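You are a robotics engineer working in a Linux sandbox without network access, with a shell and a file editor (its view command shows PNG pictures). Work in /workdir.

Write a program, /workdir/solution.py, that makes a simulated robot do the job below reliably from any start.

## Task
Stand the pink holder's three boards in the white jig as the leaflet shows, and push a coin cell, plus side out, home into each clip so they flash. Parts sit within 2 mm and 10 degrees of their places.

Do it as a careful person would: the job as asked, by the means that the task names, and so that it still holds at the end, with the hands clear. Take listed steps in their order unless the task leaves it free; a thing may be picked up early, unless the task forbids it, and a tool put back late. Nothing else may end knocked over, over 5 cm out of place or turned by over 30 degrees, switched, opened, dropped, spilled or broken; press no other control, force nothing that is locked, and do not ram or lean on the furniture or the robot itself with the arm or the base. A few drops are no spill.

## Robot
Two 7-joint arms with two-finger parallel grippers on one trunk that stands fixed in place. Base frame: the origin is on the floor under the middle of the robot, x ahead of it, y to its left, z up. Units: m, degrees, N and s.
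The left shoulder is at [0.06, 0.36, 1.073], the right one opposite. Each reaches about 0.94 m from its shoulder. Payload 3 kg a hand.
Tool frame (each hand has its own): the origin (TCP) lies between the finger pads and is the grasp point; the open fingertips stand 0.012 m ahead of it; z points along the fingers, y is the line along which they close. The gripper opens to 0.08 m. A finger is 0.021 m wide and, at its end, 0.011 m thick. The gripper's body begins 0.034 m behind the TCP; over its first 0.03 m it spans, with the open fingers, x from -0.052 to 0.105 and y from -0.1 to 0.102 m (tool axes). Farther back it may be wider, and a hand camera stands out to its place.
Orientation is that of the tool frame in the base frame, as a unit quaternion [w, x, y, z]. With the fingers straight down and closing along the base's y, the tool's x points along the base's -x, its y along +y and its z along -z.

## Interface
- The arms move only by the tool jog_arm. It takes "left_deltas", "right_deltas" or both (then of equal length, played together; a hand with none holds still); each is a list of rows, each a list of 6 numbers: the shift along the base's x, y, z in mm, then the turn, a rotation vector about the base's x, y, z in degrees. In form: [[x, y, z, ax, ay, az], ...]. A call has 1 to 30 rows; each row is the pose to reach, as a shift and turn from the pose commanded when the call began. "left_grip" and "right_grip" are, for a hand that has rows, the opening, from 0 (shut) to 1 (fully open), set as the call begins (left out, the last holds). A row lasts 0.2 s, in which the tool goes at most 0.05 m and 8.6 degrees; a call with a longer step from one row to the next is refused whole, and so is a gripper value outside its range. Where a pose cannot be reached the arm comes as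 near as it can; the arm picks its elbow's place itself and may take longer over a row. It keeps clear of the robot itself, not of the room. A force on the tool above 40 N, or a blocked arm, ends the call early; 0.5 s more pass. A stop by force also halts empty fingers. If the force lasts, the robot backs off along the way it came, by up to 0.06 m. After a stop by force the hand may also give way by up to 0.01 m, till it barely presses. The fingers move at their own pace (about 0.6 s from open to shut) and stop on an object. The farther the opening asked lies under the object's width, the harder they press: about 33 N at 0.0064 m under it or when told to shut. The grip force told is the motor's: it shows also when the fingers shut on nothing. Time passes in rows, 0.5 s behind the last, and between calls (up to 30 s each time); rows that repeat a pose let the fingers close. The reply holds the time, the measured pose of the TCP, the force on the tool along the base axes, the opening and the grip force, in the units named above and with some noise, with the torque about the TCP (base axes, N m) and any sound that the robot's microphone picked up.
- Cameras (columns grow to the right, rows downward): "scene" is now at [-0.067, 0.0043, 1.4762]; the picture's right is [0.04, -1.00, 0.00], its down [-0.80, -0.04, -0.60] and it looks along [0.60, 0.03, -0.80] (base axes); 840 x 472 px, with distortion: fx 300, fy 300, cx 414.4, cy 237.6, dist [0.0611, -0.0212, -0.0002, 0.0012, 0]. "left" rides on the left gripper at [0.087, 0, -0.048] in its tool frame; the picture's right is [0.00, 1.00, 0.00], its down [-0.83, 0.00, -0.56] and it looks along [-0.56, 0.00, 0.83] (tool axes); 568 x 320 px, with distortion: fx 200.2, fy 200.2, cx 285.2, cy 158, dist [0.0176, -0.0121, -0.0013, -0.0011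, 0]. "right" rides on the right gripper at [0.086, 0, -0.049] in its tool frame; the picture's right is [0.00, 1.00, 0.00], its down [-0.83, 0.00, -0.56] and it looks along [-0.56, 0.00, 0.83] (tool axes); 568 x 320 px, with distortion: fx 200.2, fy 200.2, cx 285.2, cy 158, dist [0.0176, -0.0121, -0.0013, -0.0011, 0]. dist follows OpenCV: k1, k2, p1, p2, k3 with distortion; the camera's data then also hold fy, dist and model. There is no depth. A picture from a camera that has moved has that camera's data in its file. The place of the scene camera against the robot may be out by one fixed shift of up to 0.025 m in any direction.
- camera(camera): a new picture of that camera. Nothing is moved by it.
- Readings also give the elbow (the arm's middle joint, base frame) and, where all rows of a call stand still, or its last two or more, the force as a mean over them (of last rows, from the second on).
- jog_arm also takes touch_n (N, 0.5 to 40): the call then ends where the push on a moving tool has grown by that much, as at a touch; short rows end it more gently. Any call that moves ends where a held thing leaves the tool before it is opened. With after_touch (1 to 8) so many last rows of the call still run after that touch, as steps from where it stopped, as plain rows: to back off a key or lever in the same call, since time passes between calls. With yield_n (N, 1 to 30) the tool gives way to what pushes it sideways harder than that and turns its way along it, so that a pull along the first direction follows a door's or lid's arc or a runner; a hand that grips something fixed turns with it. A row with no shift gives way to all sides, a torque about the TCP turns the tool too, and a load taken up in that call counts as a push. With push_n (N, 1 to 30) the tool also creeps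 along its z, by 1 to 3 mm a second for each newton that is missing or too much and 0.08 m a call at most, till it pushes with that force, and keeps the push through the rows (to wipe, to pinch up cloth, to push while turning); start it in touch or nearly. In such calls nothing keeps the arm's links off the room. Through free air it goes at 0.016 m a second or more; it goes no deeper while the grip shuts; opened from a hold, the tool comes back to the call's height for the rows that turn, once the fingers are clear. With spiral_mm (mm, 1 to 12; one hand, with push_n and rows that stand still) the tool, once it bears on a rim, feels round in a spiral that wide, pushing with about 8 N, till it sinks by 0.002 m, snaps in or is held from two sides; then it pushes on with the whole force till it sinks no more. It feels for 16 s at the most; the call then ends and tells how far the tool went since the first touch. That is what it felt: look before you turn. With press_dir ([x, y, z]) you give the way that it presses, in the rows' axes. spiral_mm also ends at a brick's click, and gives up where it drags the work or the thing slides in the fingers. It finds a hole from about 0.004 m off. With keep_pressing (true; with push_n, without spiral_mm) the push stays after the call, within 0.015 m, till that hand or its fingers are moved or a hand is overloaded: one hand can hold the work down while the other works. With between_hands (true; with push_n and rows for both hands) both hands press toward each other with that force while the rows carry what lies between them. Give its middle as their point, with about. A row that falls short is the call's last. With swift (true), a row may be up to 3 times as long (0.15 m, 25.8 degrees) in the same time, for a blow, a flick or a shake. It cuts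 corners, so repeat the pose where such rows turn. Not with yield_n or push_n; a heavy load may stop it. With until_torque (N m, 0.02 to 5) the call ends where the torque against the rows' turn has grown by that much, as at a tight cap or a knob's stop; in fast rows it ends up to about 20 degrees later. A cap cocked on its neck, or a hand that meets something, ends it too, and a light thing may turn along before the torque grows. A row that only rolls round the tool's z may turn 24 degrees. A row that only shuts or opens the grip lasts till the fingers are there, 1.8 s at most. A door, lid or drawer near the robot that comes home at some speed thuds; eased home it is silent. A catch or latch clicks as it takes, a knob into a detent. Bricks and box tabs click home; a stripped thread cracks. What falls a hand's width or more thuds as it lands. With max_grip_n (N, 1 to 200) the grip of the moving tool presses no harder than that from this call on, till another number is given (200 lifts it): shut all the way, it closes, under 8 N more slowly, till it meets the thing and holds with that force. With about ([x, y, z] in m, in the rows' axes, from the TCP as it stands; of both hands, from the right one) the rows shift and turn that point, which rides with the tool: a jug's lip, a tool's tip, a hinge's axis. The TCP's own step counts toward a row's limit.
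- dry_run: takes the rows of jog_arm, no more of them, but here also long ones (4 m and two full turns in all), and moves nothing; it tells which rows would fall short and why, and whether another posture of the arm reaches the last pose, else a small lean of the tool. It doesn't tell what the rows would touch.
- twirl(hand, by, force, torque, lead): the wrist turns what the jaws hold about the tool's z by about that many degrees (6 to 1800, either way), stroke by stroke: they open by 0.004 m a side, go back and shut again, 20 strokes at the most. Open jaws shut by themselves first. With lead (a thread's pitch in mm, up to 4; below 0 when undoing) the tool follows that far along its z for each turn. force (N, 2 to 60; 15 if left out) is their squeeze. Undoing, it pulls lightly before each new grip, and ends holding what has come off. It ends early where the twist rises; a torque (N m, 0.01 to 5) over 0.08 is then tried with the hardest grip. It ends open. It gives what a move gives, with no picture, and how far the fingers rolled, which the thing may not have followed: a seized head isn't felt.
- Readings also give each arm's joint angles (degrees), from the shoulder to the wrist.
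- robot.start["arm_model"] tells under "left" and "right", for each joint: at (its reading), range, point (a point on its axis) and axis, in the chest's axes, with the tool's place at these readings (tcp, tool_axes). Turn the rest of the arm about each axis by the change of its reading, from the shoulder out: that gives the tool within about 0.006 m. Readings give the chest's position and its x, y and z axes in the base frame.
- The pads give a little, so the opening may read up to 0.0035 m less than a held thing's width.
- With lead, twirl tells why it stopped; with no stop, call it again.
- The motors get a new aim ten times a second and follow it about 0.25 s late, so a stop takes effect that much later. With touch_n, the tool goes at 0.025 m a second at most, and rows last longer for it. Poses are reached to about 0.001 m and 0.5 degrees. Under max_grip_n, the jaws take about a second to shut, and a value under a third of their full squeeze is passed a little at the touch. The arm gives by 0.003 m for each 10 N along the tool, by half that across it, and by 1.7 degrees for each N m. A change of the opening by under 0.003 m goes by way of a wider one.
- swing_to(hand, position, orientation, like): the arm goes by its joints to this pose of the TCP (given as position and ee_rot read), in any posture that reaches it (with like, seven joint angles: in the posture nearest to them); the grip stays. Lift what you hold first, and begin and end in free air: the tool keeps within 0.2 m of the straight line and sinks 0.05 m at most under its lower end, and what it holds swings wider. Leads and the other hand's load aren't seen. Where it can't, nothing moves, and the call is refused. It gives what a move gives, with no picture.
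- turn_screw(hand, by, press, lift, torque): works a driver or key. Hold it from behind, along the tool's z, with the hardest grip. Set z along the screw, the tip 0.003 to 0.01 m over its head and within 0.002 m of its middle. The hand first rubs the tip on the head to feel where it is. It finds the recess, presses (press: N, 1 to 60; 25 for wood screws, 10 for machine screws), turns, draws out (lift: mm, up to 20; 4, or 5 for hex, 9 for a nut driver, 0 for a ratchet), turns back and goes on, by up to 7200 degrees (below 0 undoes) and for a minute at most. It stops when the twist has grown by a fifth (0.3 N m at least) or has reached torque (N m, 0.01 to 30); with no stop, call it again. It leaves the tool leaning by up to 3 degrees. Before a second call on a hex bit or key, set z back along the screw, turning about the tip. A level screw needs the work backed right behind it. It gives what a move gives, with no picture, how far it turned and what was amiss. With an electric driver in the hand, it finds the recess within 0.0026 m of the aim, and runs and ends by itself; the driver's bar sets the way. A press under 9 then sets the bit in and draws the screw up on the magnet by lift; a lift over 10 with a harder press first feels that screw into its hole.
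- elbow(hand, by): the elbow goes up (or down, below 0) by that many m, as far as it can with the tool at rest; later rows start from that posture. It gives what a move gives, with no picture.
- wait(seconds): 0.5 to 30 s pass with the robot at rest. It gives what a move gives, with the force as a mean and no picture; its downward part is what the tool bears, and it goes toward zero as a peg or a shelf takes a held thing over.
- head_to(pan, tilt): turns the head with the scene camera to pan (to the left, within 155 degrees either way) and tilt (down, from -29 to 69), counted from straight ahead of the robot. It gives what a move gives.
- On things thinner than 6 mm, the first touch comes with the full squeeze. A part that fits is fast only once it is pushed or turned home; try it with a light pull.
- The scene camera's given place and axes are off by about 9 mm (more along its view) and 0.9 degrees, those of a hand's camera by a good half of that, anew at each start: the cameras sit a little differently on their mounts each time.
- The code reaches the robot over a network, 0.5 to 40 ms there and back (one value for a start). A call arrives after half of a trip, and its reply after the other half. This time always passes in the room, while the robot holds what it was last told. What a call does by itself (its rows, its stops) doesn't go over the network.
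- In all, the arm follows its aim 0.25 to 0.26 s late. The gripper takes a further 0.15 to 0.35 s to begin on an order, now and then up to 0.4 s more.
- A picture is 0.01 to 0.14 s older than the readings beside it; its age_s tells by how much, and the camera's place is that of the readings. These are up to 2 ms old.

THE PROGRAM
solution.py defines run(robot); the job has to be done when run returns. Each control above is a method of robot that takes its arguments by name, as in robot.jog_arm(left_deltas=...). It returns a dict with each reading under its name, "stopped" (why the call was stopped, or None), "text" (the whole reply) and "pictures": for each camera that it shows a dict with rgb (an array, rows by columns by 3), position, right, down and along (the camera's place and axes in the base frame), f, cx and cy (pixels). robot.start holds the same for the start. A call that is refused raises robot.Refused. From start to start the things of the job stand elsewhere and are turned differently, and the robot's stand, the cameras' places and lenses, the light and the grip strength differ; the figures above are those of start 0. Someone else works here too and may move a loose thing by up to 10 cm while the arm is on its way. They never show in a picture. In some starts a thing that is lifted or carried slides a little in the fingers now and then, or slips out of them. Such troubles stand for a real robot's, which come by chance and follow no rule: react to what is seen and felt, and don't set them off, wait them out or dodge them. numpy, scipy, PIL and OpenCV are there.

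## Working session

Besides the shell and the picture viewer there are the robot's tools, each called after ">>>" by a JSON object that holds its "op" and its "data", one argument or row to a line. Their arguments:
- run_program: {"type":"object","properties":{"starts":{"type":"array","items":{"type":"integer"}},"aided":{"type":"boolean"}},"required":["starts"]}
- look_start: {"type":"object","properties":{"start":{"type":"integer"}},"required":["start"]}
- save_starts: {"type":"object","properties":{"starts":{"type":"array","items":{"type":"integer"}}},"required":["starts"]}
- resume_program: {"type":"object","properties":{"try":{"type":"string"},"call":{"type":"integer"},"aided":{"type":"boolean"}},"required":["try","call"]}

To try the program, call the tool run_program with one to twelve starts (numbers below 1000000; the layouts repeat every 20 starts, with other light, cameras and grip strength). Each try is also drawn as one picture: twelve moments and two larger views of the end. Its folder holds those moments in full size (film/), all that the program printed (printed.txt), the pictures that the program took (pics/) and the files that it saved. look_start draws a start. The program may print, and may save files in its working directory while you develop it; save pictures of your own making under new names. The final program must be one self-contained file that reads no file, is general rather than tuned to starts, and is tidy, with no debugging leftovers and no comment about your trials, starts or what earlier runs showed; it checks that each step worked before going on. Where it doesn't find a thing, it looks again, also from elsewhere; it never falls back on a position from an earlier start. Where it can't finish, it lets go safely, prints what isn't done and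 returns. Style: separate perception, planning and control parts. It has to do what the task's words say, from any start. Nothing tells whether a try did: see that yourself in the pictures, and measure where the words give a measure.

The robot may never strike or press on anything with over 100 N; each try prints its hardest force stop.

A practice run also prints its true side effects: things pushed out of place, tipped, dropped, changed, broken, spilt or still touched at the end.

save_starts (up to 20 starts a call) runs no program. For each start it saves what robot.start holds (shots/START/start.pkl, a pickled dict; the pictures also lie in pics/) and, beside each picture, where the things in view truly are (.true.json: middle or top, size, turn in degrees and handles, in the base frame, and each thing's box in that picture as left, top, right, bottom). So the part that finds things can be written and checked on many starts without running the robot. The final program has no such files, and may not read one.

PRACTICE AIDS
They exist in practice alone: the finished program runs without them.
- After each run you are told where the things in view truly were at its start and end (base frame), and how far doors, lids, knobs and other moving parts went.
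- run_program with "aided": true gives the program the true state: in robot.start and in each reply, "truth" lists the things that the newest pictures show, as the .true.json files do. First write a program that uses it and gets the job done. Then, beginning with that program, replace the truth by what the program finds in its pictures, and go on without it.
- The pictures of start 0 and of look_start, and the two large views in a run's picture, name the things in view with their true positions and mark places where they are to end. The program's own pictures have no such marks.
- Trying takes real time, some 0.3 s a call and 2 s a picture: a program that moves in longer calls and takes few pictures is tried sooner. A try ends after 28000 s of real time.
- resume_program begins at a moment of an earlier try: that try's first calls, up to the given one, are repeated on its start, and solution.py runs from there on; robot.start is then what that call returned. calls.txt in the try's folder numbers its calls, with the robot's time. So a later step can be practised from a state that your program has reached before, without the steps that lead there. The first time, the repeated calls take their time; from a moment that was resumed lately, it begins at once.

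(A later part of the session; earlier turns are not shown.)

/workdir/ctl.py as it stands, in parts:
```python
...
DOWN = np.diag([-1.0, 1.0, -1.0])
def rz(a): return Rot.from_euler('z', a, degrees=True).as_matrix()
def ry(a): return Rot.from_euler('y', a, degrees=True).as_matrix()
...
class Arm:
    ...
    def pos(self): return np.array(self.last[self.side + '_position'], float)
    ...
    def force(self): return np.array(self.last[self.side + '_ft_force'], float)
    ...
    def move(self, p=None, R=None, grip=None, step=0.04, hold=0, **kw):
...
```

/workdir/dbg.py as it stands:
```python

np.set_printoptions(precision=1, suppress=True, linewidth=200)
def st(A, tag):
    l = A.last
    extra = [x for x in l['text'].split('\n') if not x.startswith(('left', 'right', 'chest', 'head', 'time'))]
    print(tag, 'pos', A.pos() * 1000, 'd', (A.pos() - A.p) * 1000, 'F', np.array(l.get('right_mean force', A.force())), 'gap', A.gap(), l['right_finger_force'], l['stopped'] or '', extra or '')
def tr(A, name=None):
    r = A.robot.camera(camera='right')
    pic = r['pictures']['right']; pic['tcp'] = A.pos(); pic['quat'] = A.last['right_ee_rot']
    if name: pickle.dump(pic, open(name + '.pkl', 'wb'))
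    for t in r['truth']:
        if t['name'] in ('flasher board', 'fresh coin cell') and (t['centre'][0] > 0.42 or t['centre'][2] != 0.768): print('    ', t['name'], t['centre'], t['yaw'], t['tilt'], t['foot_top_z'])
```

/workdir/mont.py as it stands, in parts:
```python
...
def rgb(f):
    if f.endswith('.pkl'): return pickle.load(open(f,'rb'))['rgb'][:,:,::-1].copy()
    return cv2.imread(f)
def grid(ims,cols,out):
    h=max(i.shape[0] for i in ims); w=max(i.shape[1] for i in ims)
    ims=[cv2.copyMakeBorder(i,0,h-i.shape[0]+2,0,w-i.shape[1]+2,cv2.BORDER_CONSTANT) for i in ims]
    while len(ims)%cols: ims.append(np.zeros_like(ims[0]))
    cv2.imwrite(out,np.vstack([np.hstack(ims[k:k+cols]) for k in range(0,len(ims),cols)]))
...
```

View /workdir/tmp/a.png

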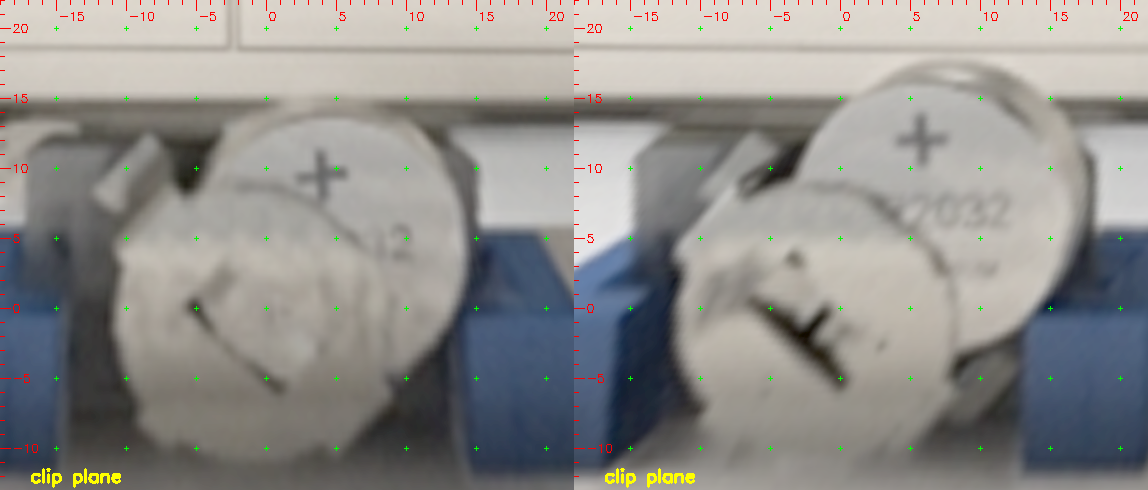

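```bash
cd /workdir; cat ctl.py dbg.py > solution.py; cat >> solution.py <<'EOF'

def run(robot):
    A = Arm(robot, 'right')
    R90 = rz(90) @ DOWN
    T = ry(-5); u = np.array([0, -1., 0]); v = T @ [0, 0, 1.]; n = T @ [-1., 0, 0]; R = T @ R90
    a = np.radians(47); d = u * np.cos(a) + v * np.sin(a); e = -u * np.sin(a) + v * np.cos(a)
    B = np.array([d, e, n])
    for ys, order in [(71.2, 'hne'), (15, 'hen')]:
        C = np.array([504.8, ys, 776.3]) + 0.4 * u
        def pu(s): return (C + d * (s + 10) + n * (2.05 + 4) + u * 9 + v * 12) / 1000
        def rep(tag): print(tag, 'sen', B @ ((A.pos() - pu(0)) * 1000), 'F', B @ np.array(A.last.get('right_mean force', A.force())), [x for x in A.last['text'].split('\n') if not x.startswith(('left', 'right', 'chest', 'head', 'time', 'stops'))] or '')
        A.move(pu(14) + [0, 0, 0.02], R, grip=0.0)
        A.move(pu(11), step=0.01, hold=2)
        for mode in order:
            for k in range(3):
                s = B[0] @ (A.pos() - pu(0)) * 1000
                s0 = s - (5 if abs(A.force()).max() > 3 else 6)
                A.move(pu(s0), step=0.002, hold=2); rep(mode + ' load')
                if mode == 'h':
                    A.last = robot.wait(seconds=8); rep('   held')
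                    if k == 1: break
                    continue
                w = n if mode == 'n' else e
                for sg in (1, -1):
                    A.move(pu(s0) + sg * w * 0.003, step=0.001, hold=2); rep('   %+d' % sg)
        A.move(pu(14), step=0.01); A.move(A.p + v * 0.025); tr(A)
EOF
```

```text
(no output)
```

>>> {"op": "resume_program", "data": {
  "try": "013_start0",
  "call": 102,
  "aided": true
}}

```text
start 0: the program ran to its end; ended at 268 s after 54 calls; force stops 0; side effects: none; picture: runs/016_start0/film.png
truly, at the start (base frame, m): flasher board middle [0.41, -0.02, 0.768], turned 0.0 degrees; fresh coin cell middle [0.41, 0.13, 0.768], turned -90.0 degrees; flasher board middle [0.41, -0.06, 0.768], turned -180.0 degrees; fresh coin cell middle [0.41, 0.085, 0.768], turned -90.0 degrees; flasher board middle [0.41, -0.1, 0.768], turned 0.0 degrees; fresh coin cell middle [0.41, 0.04, 0.768], turned -90.0 degrees; leaflet middle [0.671, 0.015, 0.883], turned -90.0 degrees; strip of 14 circuit boards middle [0.822, 0.264, 0.753], turned -93.0 degrees; strip of 13 circuit boards middle [0.816, 0.333, 0.777], turned 74.0 degrees; strip of 11 circuit boards middle [0.795, 0.368, 0.774], turned 87.0 degrees; strip of 13 circuit boards middle [0.837, 0.304, 0.765], turned -94.0 degrees; strip of 13 circuit boards middle [0.835, 0.293, 0.759], turned 88.0 degrees; strip of 14 circuit boards middle [0.829, 0.34, 0.766], turned -91.0 degrees; strip of 14 circuit boards middle [0.843, 0.3, 0.753], turned -92.0 degrees; strip of 14 circuit boards middle [0.84, 0.335, 0.759], turned 91.0 degrees; strip of 14 circuit boards middle [0.821, 0.369, 0.762], turned 94.0 degrees
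truly, at the end (base frame, m): flasher board middle [0.503, 0.071, 0.776], turned -90.0 degrees; fresh coin cell middle [0.502, 0.065, 0.783], turned -91.0 degrees; flasher board middle [0.503, 0.015, 0.776], turned -90.0 degrees; fresh coin cell middle [0.502, 0.008, 0.783], turned -91.0 degrees; flasher board middle [0.503, -0.041, 0.776], turned -90.0 degrees; fresh coin cell middle [0.501, -0.048, 0.783], turned -91.0 degrees; leaflet middle [0.671, 0.015, 0.883], turned -90.0 degrees; plug charger middle [0.615, 0.585, 0.762], turned 105.0 degrees; parts tray middle [0.86, -0.06, 0.767], turned 87.0 degrees; strip of 14 circuit boards middle [0.822, 0.264, 0.753], turned -93.0 degrees
1.1 -0.4] 
   +1 sen [ 8.9  0.8 -0. ] F [13.6  0.4 -3.1] 
   -1 sen [ 8.9  1.5 -4. ] F [15.8  0.2  3.2] 
n load sen [ 9.  1. -2.] F [15.2  1.6 -0.6] 
   +1 sen [8.8 1.1 0.1] F [13.7  0.6 -3.4] 
   -1 sen [ 8.8  1.3 -3.8] F [17.5  1.4  3.4] 
e load sen [ 9.   1.3 -2.3] F [15.9  1.3 -0.5] 
   +1 sen [ 8.8  2.1 -1.8] F [16.5 -2.6  0.4] 
   -1 sen [ 8.8  1.  -1.7] F [14.2  6.   0.3] 
e load sen [ 8.7  1.2 -1.7] F [14.   2.7  0.4] 
   +1 sen [ 8.7  2.  -1.7] F [16.  -2.8  0.9] 
   -1 sen [ 8.6  1.  -1.6] F [16.5  5.   0.3] 
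e load sen [ 8.5  1.3 -1.6] F [16.1  1.4  0.6] 
   +1 sen [ 8.7  2.  -1.7] F [16.4 -2.4  1. ] 
   -1 sen [ 8.6  1.  -1.4] F [15.6  5.6  0.5] 
     flasher board [0.503, 0.071, 0.776] -90.0 95 [0.766, 0.787]
     fresh coin cell [0.502, 0.065, 0.783] -91.0 96 [0.772, 0.794]
     flasher board [0.503, 0.016, 0.776] -90.0 95 [0.766, 0.787]
     fresh coin cell [0.502, 0.008, 0.783] -90.0 96 [0.773, 0.794]
     flasher board [0.503, -0.041, 0.776] -90.0 95 [0.766, 0.787]
     fresh coin cell [0.501, -0.048, 0.783] -91.0 97 [0.773, 0.793]
h load sen [ 9.3  0.7 -1.6] F [13.3  0.2  1.8] 
   held sen [ 9.1  1.  -1.7] F [13.   0.9  0.7] 
h load sen [ 9.1  1.1 -1.8] F [15.1  1.3  0.9] 
   held sen [ 9.   1.4 -2. ] F [15.4  1.1  0.8] 
e load sen [ 9.   1.4 -2. ] F [15.1  1.3  0.6] 
   +1 sen [ 9.1  2.  -2.1] F [13.9 -1.7  0.8] 
   -1 sen [ 9.2  0.9 -2.2] F [14.7  6.5  1.3] 
e load sen [ 9.1  1.3 -2.1] F [13.5  2.2  0.4] 
   +1 sen [ 9.   2.  -1.7] F [13.7 -1.8  0.6] 
   -1 sen [ 9.   0.9 -2.1] F [13.9  6.5  1.7] 
e load sen [ 9.   1.2 -2.3] F [14.1  2.4  1.3] 
   +1 sen [ 9.   2.  -1.5] F [13.8 -2.   0.9] 
   -1 sen [ 9.1  0.8 -2.1] F [14.2  6.4  1.4] 
n load sen [ 9.   1.1 -2.3] F [14.1  2.2  1.5] 
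   +1 sen [8.8 1.  0.6] F [12.2  1.8 -1.6] 
   -1 sen [ 8.9  1.  -3.9] F [14.8  2.5  3.4] 
n load sen [ 8.6  1.  -2.6] F [15.3  1.5 -1. ] 
   +1 sen [8.7 0.9 0.2] F [16.   1.4 -1.8] 
   -1 sen [ 8.7  1.  -3.5] F [15.1  2.5  3.3] 
n load sen [ 8.6  1.1 -2.7] F [16.6  1.6 -0.1] 
   +1 sen [8.5 0.7 0.1] F [16.2  1.6 -1.7] 
   -1 sen [ 8.6  1.  -3.9] F [16.7  2.   3.7] 
     flasher board [0.503, 0.071, 0.776] -90.0 95 [0.766, 0.787]
     fresh coin cell [0.502, 0.065, 0.783] -91.0 96 [0.772, 0.794]
     flasher board [0.503, 0.015, 0.776] -90.0 93 [0.766, 0.787]
     fresh coin cell [0.502, 0.008, 0.783] -91.0 94 [0.773, 0.794]
     flasher board [0.503, -0.041, 0.776] -90.0 95 [0.766, 0.787]
     fresh coin cell [0.501, -0.048, 0.783] -91.0 97 [0.773, 0.793]
```

```bash
cd /workdir; ls; ls runs tmp | head -120; cat ctl.py dbg.py; cat runs/013_start0/solution.py | sed -n '/def run/,$p'
```

```text
ba.py
ba2.py
ba3.py
ba4.py
ba5.py
ctl.py
dbg.py
geo.py
mont.py
pics
rect.py
runs
shots
solution.py
start0
tmp
runs:
002_start0
003_start0
004_start0
005_start0
006_start0
007_start0
008_start0
009_start0
010_start0
011_start0
012_start0
013_start0
014_start0
015_start0
016_start0

tmp:
a.png
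b.png
m0.png
m12.png
m16.png
m4.png
m8.png
q0.json
q1.json
q2.json
qr0.json
import numpy as np, pickle
from scipy.spatial.transform import Rotation as Rot

def quat_to_R(q):
    return Rot.from_quat([q[1], q[2], q[3], q[0]]).as_matrix()
DOWN = np.diag([-1.0, 1.0, -1.0])
def rz(a): return Rot.from_euler('z', a, degrees=True).as_matrix()
def ry(a): return Rot.from_euler('y', a, degrees=True).as_matrix()
def rx(a): return Rot.from_euler('x', a, degrees=True).as_matrix()

class Arm:
    def __init__(self, robot, side):
        self.robot, self.side = robot, side
        self.last = robot.start
        self.sync()
    def sync(self):
        self.p = self.pos().copy(); self.R = self.rot()
    def pos(self): return np.array(self.last[self.side + '_position'], float)
    def rot(self): return quat_to_R(self.last[self.side + '_ee_rot'])
    def force(self): return np.array(self.last[self.side + '_ft_force'], float)
    def gap(self): return self.last[self.side + '_finger_gap']
    def move(self, p=None, R=None, grip=None, step=0.04, hold=0, **kw):
        p = self.p if p is None else np.array(p, float)
        R = self.R if R is None else R
        while True:
            d = p - self.p
            rv = Rot.from_matrix(R @ self.R.T).as_rotvec(degrees=True)
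            n = max(1, int(np.ceil(max(np.linalg.norm(d) / step, np.linalg.norm(rv) / 8.0))))
            m = min(n, 30 - hold)
            rows = [list(np.r_[d * 1000, rv] * (i + 1) / n) for i in range(m)]
            rows += [rows[-1]] * hold
            a = {self.side + '_deltas': [[float(v) for v in r] for r in rows]}
            if grip is not None: a[self.side + '_grip'] = grip
            self.last = self.robot.jog_arm(**a, **kw)
            if self.last['stopped']:
                print('stopped', self.last['stopped']); self.sync(); return self.last
            self.p = self.p + d * m / n
            self.R = Rot.from_rotvec(rv * m / n, degrees=True).as_matrix() @ self.R
            if m == n: return self.last
    def pic(self, name=None):
        r = self.robot.camera(camera=self.side)
        pic = r['pictures'][self.side]
        pic['tcp'] = np.array(r.get(self.side + '_position', self.pos())); pic['quat'] = r.get(self.side + '_ee_rot', self.last[self.side + '_ee_rot'])
        if name: pickle.dump(pic, open(name + '.pkl', 'wb'))
        return pic
    def cam_at(self, c, R, **kw):
        return self.move(np.array(c) - R @ np.array([0.087, 0, -0.048]), R, **kw)

np.set_printoptions(precision=1, suppress=True, linewidth=200)
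def st(A, tag):
    l = A.last
    extra = [x for x in l['text'].split('\n') if not x.startswith(('left', 'right', 'chest', 'head', 'time'))]
    print(tag, 'pos', A.pos() * 1000, 'd', (A.pos() - A.p) * 1000, 'F', np.array(l.get('right_mean force', A.force())), 'gap', A.gap(), l['right_finger_force'], l['stopped'] or '', extra or '')
def tr(A, name=None):
    r = A.robot.camera(camera='right')
    pic = r['pictures']['right']; pic['tcp'] = A.pos(); pic['quat'] = A.last['right_ee_rot']
    if name: pickle.dump(pic, open(name + '.pkl', 'wb'))
    for t in r['truth']:
        if t['name'] in ('flasher board', 'fresh coin cell') and (t['centre'][0] > 0.42 or t['centre'][2] != 0.768): print('    ', t['name'], t['centre'], t['yaw'], t['tilt'], t['foot_top_z'])
def run(robot):
    L = Arm(robot, 'left'); A = Arm(robot, 'right')
    L.move([0.42, 0.55, 1.05])
    R90 = rz(90) @ DOWN
    A.move([0.45, -0.1, 0.95], R90)
    for y, yaw, ys in [(-0.02, 179.9, 0.0712), (-0.06, 0, 0.015), (-0.1, 179.9, -0.0412)]:
        A.move([0.41, y, 0.82], rz(yaw) @ DOWN, grip=0.2)
        A.move([0.41, y, 0.7805], step=0.01, hold=1)
        A.move(grip=0.0, hold=4)
        A.move([0.41, y, 0.82], step=0.01)
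        A.move([0.504, ys, 0.82], R90)
        A.move([0.504, ys, 0.80], step=0.005)
        A.move([0.504, ys, 0.788], step=0.002, hold=2); st(A, 'in')
        A.move([0.504, ys, 0.781], step=0.002, hold=3); st(A, 'press')
        A.move([0.504, ys, 0.788], step=0.002, hold=1)
        A.move(grip=0.2, hold=3)
        A.move([0.504, ys, 0.82], step=0.01)
    tr(A)
    for y, ys, lean in [(0.13, 0.0712, 5), (0.085, 0.015, 0), (0.04, -0.0412, -3)]:
        T = ry(-lean); u = np.array([0, -1., 0]); v = T @ [0, 0, 1.]; n = T @ [-1., 0, 0]; R = T @ R90
        C = np.array([505.2 - 0.08 * lean, ys * 1000, 776.3]) + 0.4 * u
        a = np.radians(47); d = u * np.cos(a) + v * np.sin(a); e = -u * np.sin(a) + v * np.cos(a)
        def at(s, off, ee=0.0): return (C + d * s + e * ee + n * (2.05 + off) + v * 17) / 1000
        B = np.array([d, e, n])
        def rep(tag): print(tag, 'sen', B @ ((A.pos() - at(0, 0, 0)) * 1000), 'F', B @ np.array(A.last.get('right_mean force', A.force())), [x for x in A.last['text'].split('\n') if not x.startswith(('left', 'right', 'chest', 'head', 'time'))] or '')
        A.move([0.41, y, 0.82], R90, grip=0.15)
        A.move([0.41, y, 0.785], step=0.01, hold=1)
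        A.move(grip=0.0, hold=4)
        A.move([0.41, y, 0.825], step=0.01)
        A.move(at(40, 3), R)
        A.move(at(21, 3), step=0.005, hold=1)
        A.move(at(21, -0.2), hold=1)
        A.move(at(10, -0.2), step=0.001, hold=2); rep('at10')
        for s in (8, 6, 4):
            A.move(at(s, 0), step=0.001, hold=2); rep(' s%d' % s)
        A.move(at(9, 0))
        A.move(grip=0.12, hold=3)
        A.move(A.p + v * 0.015, step=0.005)
        def pu(s): return (C + d * s + n * (2.05 + 4) + v * 22 + u * 2) / 1000
        A.move(pu(16), grip=0.0, hold=4)
        for s in (6, 2, -2, -6):
            A.move(pu(s), step=0.002, hold=2); rep(' p%d' % s)
        A.move(pu(6)); A.move(A.p + v * 0.025); tr(A)
```

```bash
cd /workdir; ls shots/0 shots/0/pics; cat shots/0/pics/*scene.true.json | head -c 5000
```

```text
shots/0:
pics
start.pkl

shots/0/pics:
000_left.json
000_left.png
000_left.true.json
000_right.json
000_right.png
000_right.true.json
000_scene.json
000_scene.png
000_scene.true.json
{"time_s": 0.0, "things": [{"name": "flasher board", "centre": [0.41, -0.02, 0.768], "size": [0.034, 0.021, 0.006], "yaw": 0.0, "tilt": 92, "foot_top_z": [0.758, 0.779]}, {"name": "fresh coin cell", "centre": [0.41, 0.13, 0.768], "size": [0.02, 0.02, 0.003], "yaw": -90.0, "tilt": 90, "foot_top_z": [0.758, 0.778], "box": [367, 246, 374, 250]}, {"name": "flasher board", "centre": [0.41, -0.06, 0.768], "size": [0.034, 0.021, 0.006], "yaw": -180.0, "tilt": 92, "foot_top_z": [0.758, 0.779]}, {"name": "fresh coin cell", "centre": [0.41, 0.085, 0.768], "size": [0.02, 0.02, 0.003], "yaw": -90.0, "tilt": 90, "foot_top_z": [0.758, 0.778], "box": [383, 246, 390, 250]}, {"name": "flasher board", "centre": [0.41, -0.1, 0.768], "size": [0.034, 0.021, 0.006], "yaw": 0.0, "tilt": 92, "foot_top_z":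 [0.758, 0.779], "box": [451, 244, 454, 256]}, {"name": "fresh coin cell", "centre": [0.41, 0.04, 0.768], "size": [0.02, 0.02, 0.003], "yaw": -90.0, "tilt": 90, "foot_top_z": [0.758, 0.778], "box": [399, 247, 406, 251]}, {"name": "leaflet", "centre": [0.671, 0.015, 0.883], "size": [0.42, 0.193, 0.265], "yaw": -90.0, "tilt": 0, "foot_top_z": [0.75, 1.015], "box": [341, 104, 491, 211]}, {"name": "strip of 14 circuit boards", "centre": [0.822, 0.264, 0.753], "size": [0.034, 0.294, 0.006], "yaw": -93.0, "tilt": 180, "foot_top_z": [0.75, 0.756], "box": [334, 160, 345, 187]}, {"name": "strip of 13 circuit boards", "centre": [0.816, 0.333, 0.777], "size": [0.034, 0.273, 0.006], "yaw": 74.0, "tilt": 4, "foot_top_z": [0.769, 0.786], "box": [303, 142, 340, 178]}, {"name": "strip of 11 circuit boards", "centre": [0.795, 0.368, 0.774], "size": [0.034, 0.231, 0.006], "yaw": 87.0, "tilt": 2, "foot_top_z": [0.768, 0.779], "box": [301, 138, 327, 180]}, {"name": "strip of 13 circuit boards", "centre": [0.837, 0.304, 0.765], "size": [0.034, 0.273, 0.006], "yaw": -94.0, "tilt": 177, "foot_top_z": [0.761, 0.769], "box": [322, 143, 343, 178]}, {"name": "strip of 13 circuit boards", "centre": [0.835, 0.293, 0.759], "size": [0.034, 0.273, 0.006], "yaw": 88.0, "tilt": 0, "foot_top_z": [0.756, 0.762], "box": [326, 149, 343, 180]}, {"name": "strip of 14 circuit boards", "centre": [0.829, 0.34, 0.766], "size": [0.034, 0.294, 0.006], "yaw": -91.0, "tilt": 176, "foot_top_z": [0.761, 0.77], "box": [312, 142, 330, 182]}, {"name": "strip of 14 circuit boards", "centre": [0.843, 0.3, 0.753], "size": [0.034, 0.294, 0.006], "yaw": -92.0, "tilt": 180, "foot_top_z": [0.75, 0.756]}, {"name": "strip of 14 circuit boards", "centre": [0.84, 0.335, 0.759], "size": [0.034, 0.294, 0.006], "yaw": 91.0, "tilt": 0, "foot_top_z":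 [0.756, 0.762]}, {"name": "strip of 14 circuit boards", "centre": [0.821, 0.369, 0.762], "size": [0.034, 0.294, 0.006], "yaw": 94.0, "tilt": 3, "foot_top_z": [0.757, 0.766], "box": [306, 132, 326, 184]}]}
```

View /workdir/start0/pics/000_scene.png

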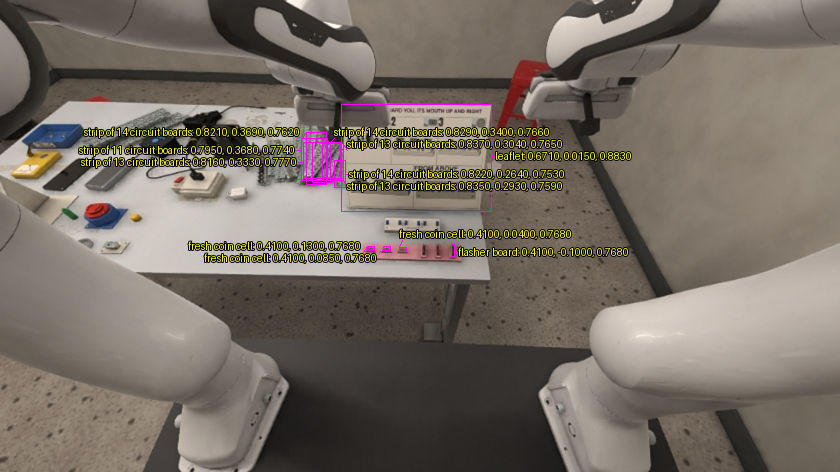

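```bash
cd /workdir; ls runs/013_start0 runs/013_start0/* runs/014_start0/ runs/004_start0 runs/006_start0 runs/007_start0| head -150; cat mont.py geo.py
```

```text
runs/013_start0/calls.txt
runs/013_start0/film.png
runs/013_start0/printed.txt
runs/013_start0/solution.py

runs/004_start0:
after.pkl
calls.txt
film
film.png
front.pkl
held0.pkl
held1.pkl
in.pkl
pics
pre.pkl
printed.txt
solution.py
top.pkl
touch.pkl

runs/006_start0:
calls.txt
cell0.pkl
cell1.pkl
cell2.pkl
cell3.pkl
cell4.pkl
cell5.pkl
film
film.png
pics
printed.txt
solution.py

runs/007_start0:
calls.txt
cell3.pkl
cell4.pkl
cell5.pkl
film
film.png
pics
printed.txt
solution.py

runs/013_start0:
calls.txt
film
film.png
pics
printed.txt
solution.py

runs/013_start0/film:
00_0s.png
01_12s.png
02_29s.png
03_43s.png
04_58s.png
05_70s.png
06_88s.png
07_100s.png
08_111s.png
09_125s.png
10_146s.png
11_159s.png

runs/013_start0/pics:
000_left.json
000_left.png
000_right.json
000_right.png
000_scene.json
000_scene.png
046_right.json
046_right.png
073_right.json
073_right.png
100_right.json
100_right.png
126_right.json
126_right.png

runs/014_start0/:
calls.txt
film
film.png
pics
printed.txt
solution.py
import sys, cv2, numpy as np, pickle
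def rgb(f):
    if f.endswith('.pkl'): return pickle.load(open(f,'rb'))['rgb'][:,:,::-1].copy()
    return cv2.imread(f)
def grid(ims,cols,out):
    h=max(i.shape[0] for i in ims); w=max(i.shape[1] for i in ims)
    ims=[cv2.copyMakeBorder(i,0,h-i.shape[0]+2,0,w-i.shape[1]+2,cv2.BORDER_CONSTANT) for i in ims]
    while len(ims)%cols: ims.append(np.zeros_like(ims[0]))
    cv2.imwrite(out,np.vstack([np.hstack(ims[k:k+cols]) for k in range(0,len(ims),cols)]))
def zoom(im,box,s,flip=False):
    a=im[box[1]:box[3],box[0]:box[2]]
    if flip: a=a[::-1,::-1]
    return cv2.resize(a,None,fx=s,fy=s,interpolation=cv2.INTER_CUBIC)
import numpy as np, cv2, pickle
def K(p): return np.array([[p['f'],0,p['cx']],[0,p.get('fy',p['f']),p['cy']],[0,0,1.]])
def Rc(p): return np.array([p['right'],p['down'],p['along']],float)
def ray(p,u,v):
    n=cv2.undistortPoints(np.array([[[u,v]]],float),K(p),np.array(p['dist'],float))[0,0]
    return Rc(p).T@np.r_[n,1]
def hit(p,u,v,val,ax=2):
    d=ray(p,u,v); o=np.array(p['position']); return o+d*(val-o[ax])/d[ax]
def proj(p,P):
    P=np.atleast_2d(np.array(P,float)); q=(P-np.array(p['position']))@Rc(p).T
    return cv2.projectPoints(q,np.zeros(3),np.zeros(3),K(p),np.array(p['dist'],float))[0][:,0]
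def load(f): return pickle.load(open(f,'rb'))
def tri(obs):
    A=np.zeros((3,3));b=np.zeros(3)
    for p,u,v in obs:
        d=ray(p,u,v);d/=np.linalg.norm(d);M=np.eye(3)-np.outer(d,d);A+=M;b+=M@np.array(p['position'])
    X=np.linalg.solve(A,b)
    return X,[np.round(proj(p,X)[0]-[u,v],1) for p,u,v in obs]
```

```bash
cd /workdir; for r in 002 003 005 008 009 010 011 012 014 015 016; do echo $r; ls runs/${r}_start0 | tr '\n' ' '; echo; done; ls pics
```

```text
002
boards.pkl boardsL.pkl calls.txt cells.pkl film film.png jig.pkl jig2.pkl leaf0.pkl leaf1.pkl leaf2.pkl leaf3.pkl leaf4.pkl over.pkl pics printed.txt solution.py 
003
b0.pkl b0back.pkl b1.pkl b2.pkl bt.pkl c0.pkl c1.pkl calls.txt cback.pkl cside.pkl film film.png g0.pkl g1.pkl g2.pkl j0.pkl j1.pkl j2.pkl j3.pkl j4.pkl j5.pkl j6.pkl pics printed.txt solution.py 
005
calls.txt film film.png pics printed.txt solution.py 
008
calls.txt cell3.pkl cell4.pkl film film.png front.pkl pics printed.txt solution.py 
009
calls.txt film film.png printed.txt solution.py 
010
calls.txt film film.png pics printed.txt solution.py 
011
calls.txt cell3.pkl cell4.pkl film film.png pics printed.txt solution.py 
012
calls.txt film film.png pics printed.txt solution.py v0.pkl v1.pkl v2.pkl v3.pkl v4.pkl 
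014
calls.txt film film.png pics printed.txt solution.py 
015
calls.txt film film.png front.pkl pics printed.txt solution.py 
016
calls.txt film film.png pics printed.txt solution.py 
```

```bash
cd /workdir; python3 -c "
from mont import *
grid([cv2.resize(rgb('runs/002_start0/leaf%d.pkl'%i)[::-1,::-1],None,fx=1.5,fy=1.5,interpolation=cv2.INTER_CUBIC) for i in range(5)],2,'tmp/a.png')
grid([cv2.resize(rgb('runs/%s.pkl'%i)[::-1,::-1],None,fx=1.5,fy=1.5,interpolation=cv2.INTER_CUBIC) for i in ['003_start0/b0','003_start0/b1','003_start0/b2','004_start0/front','008_start0/front','015_start0/front']],2,'tmp/b.png')
"
```

```text
(no output)
```

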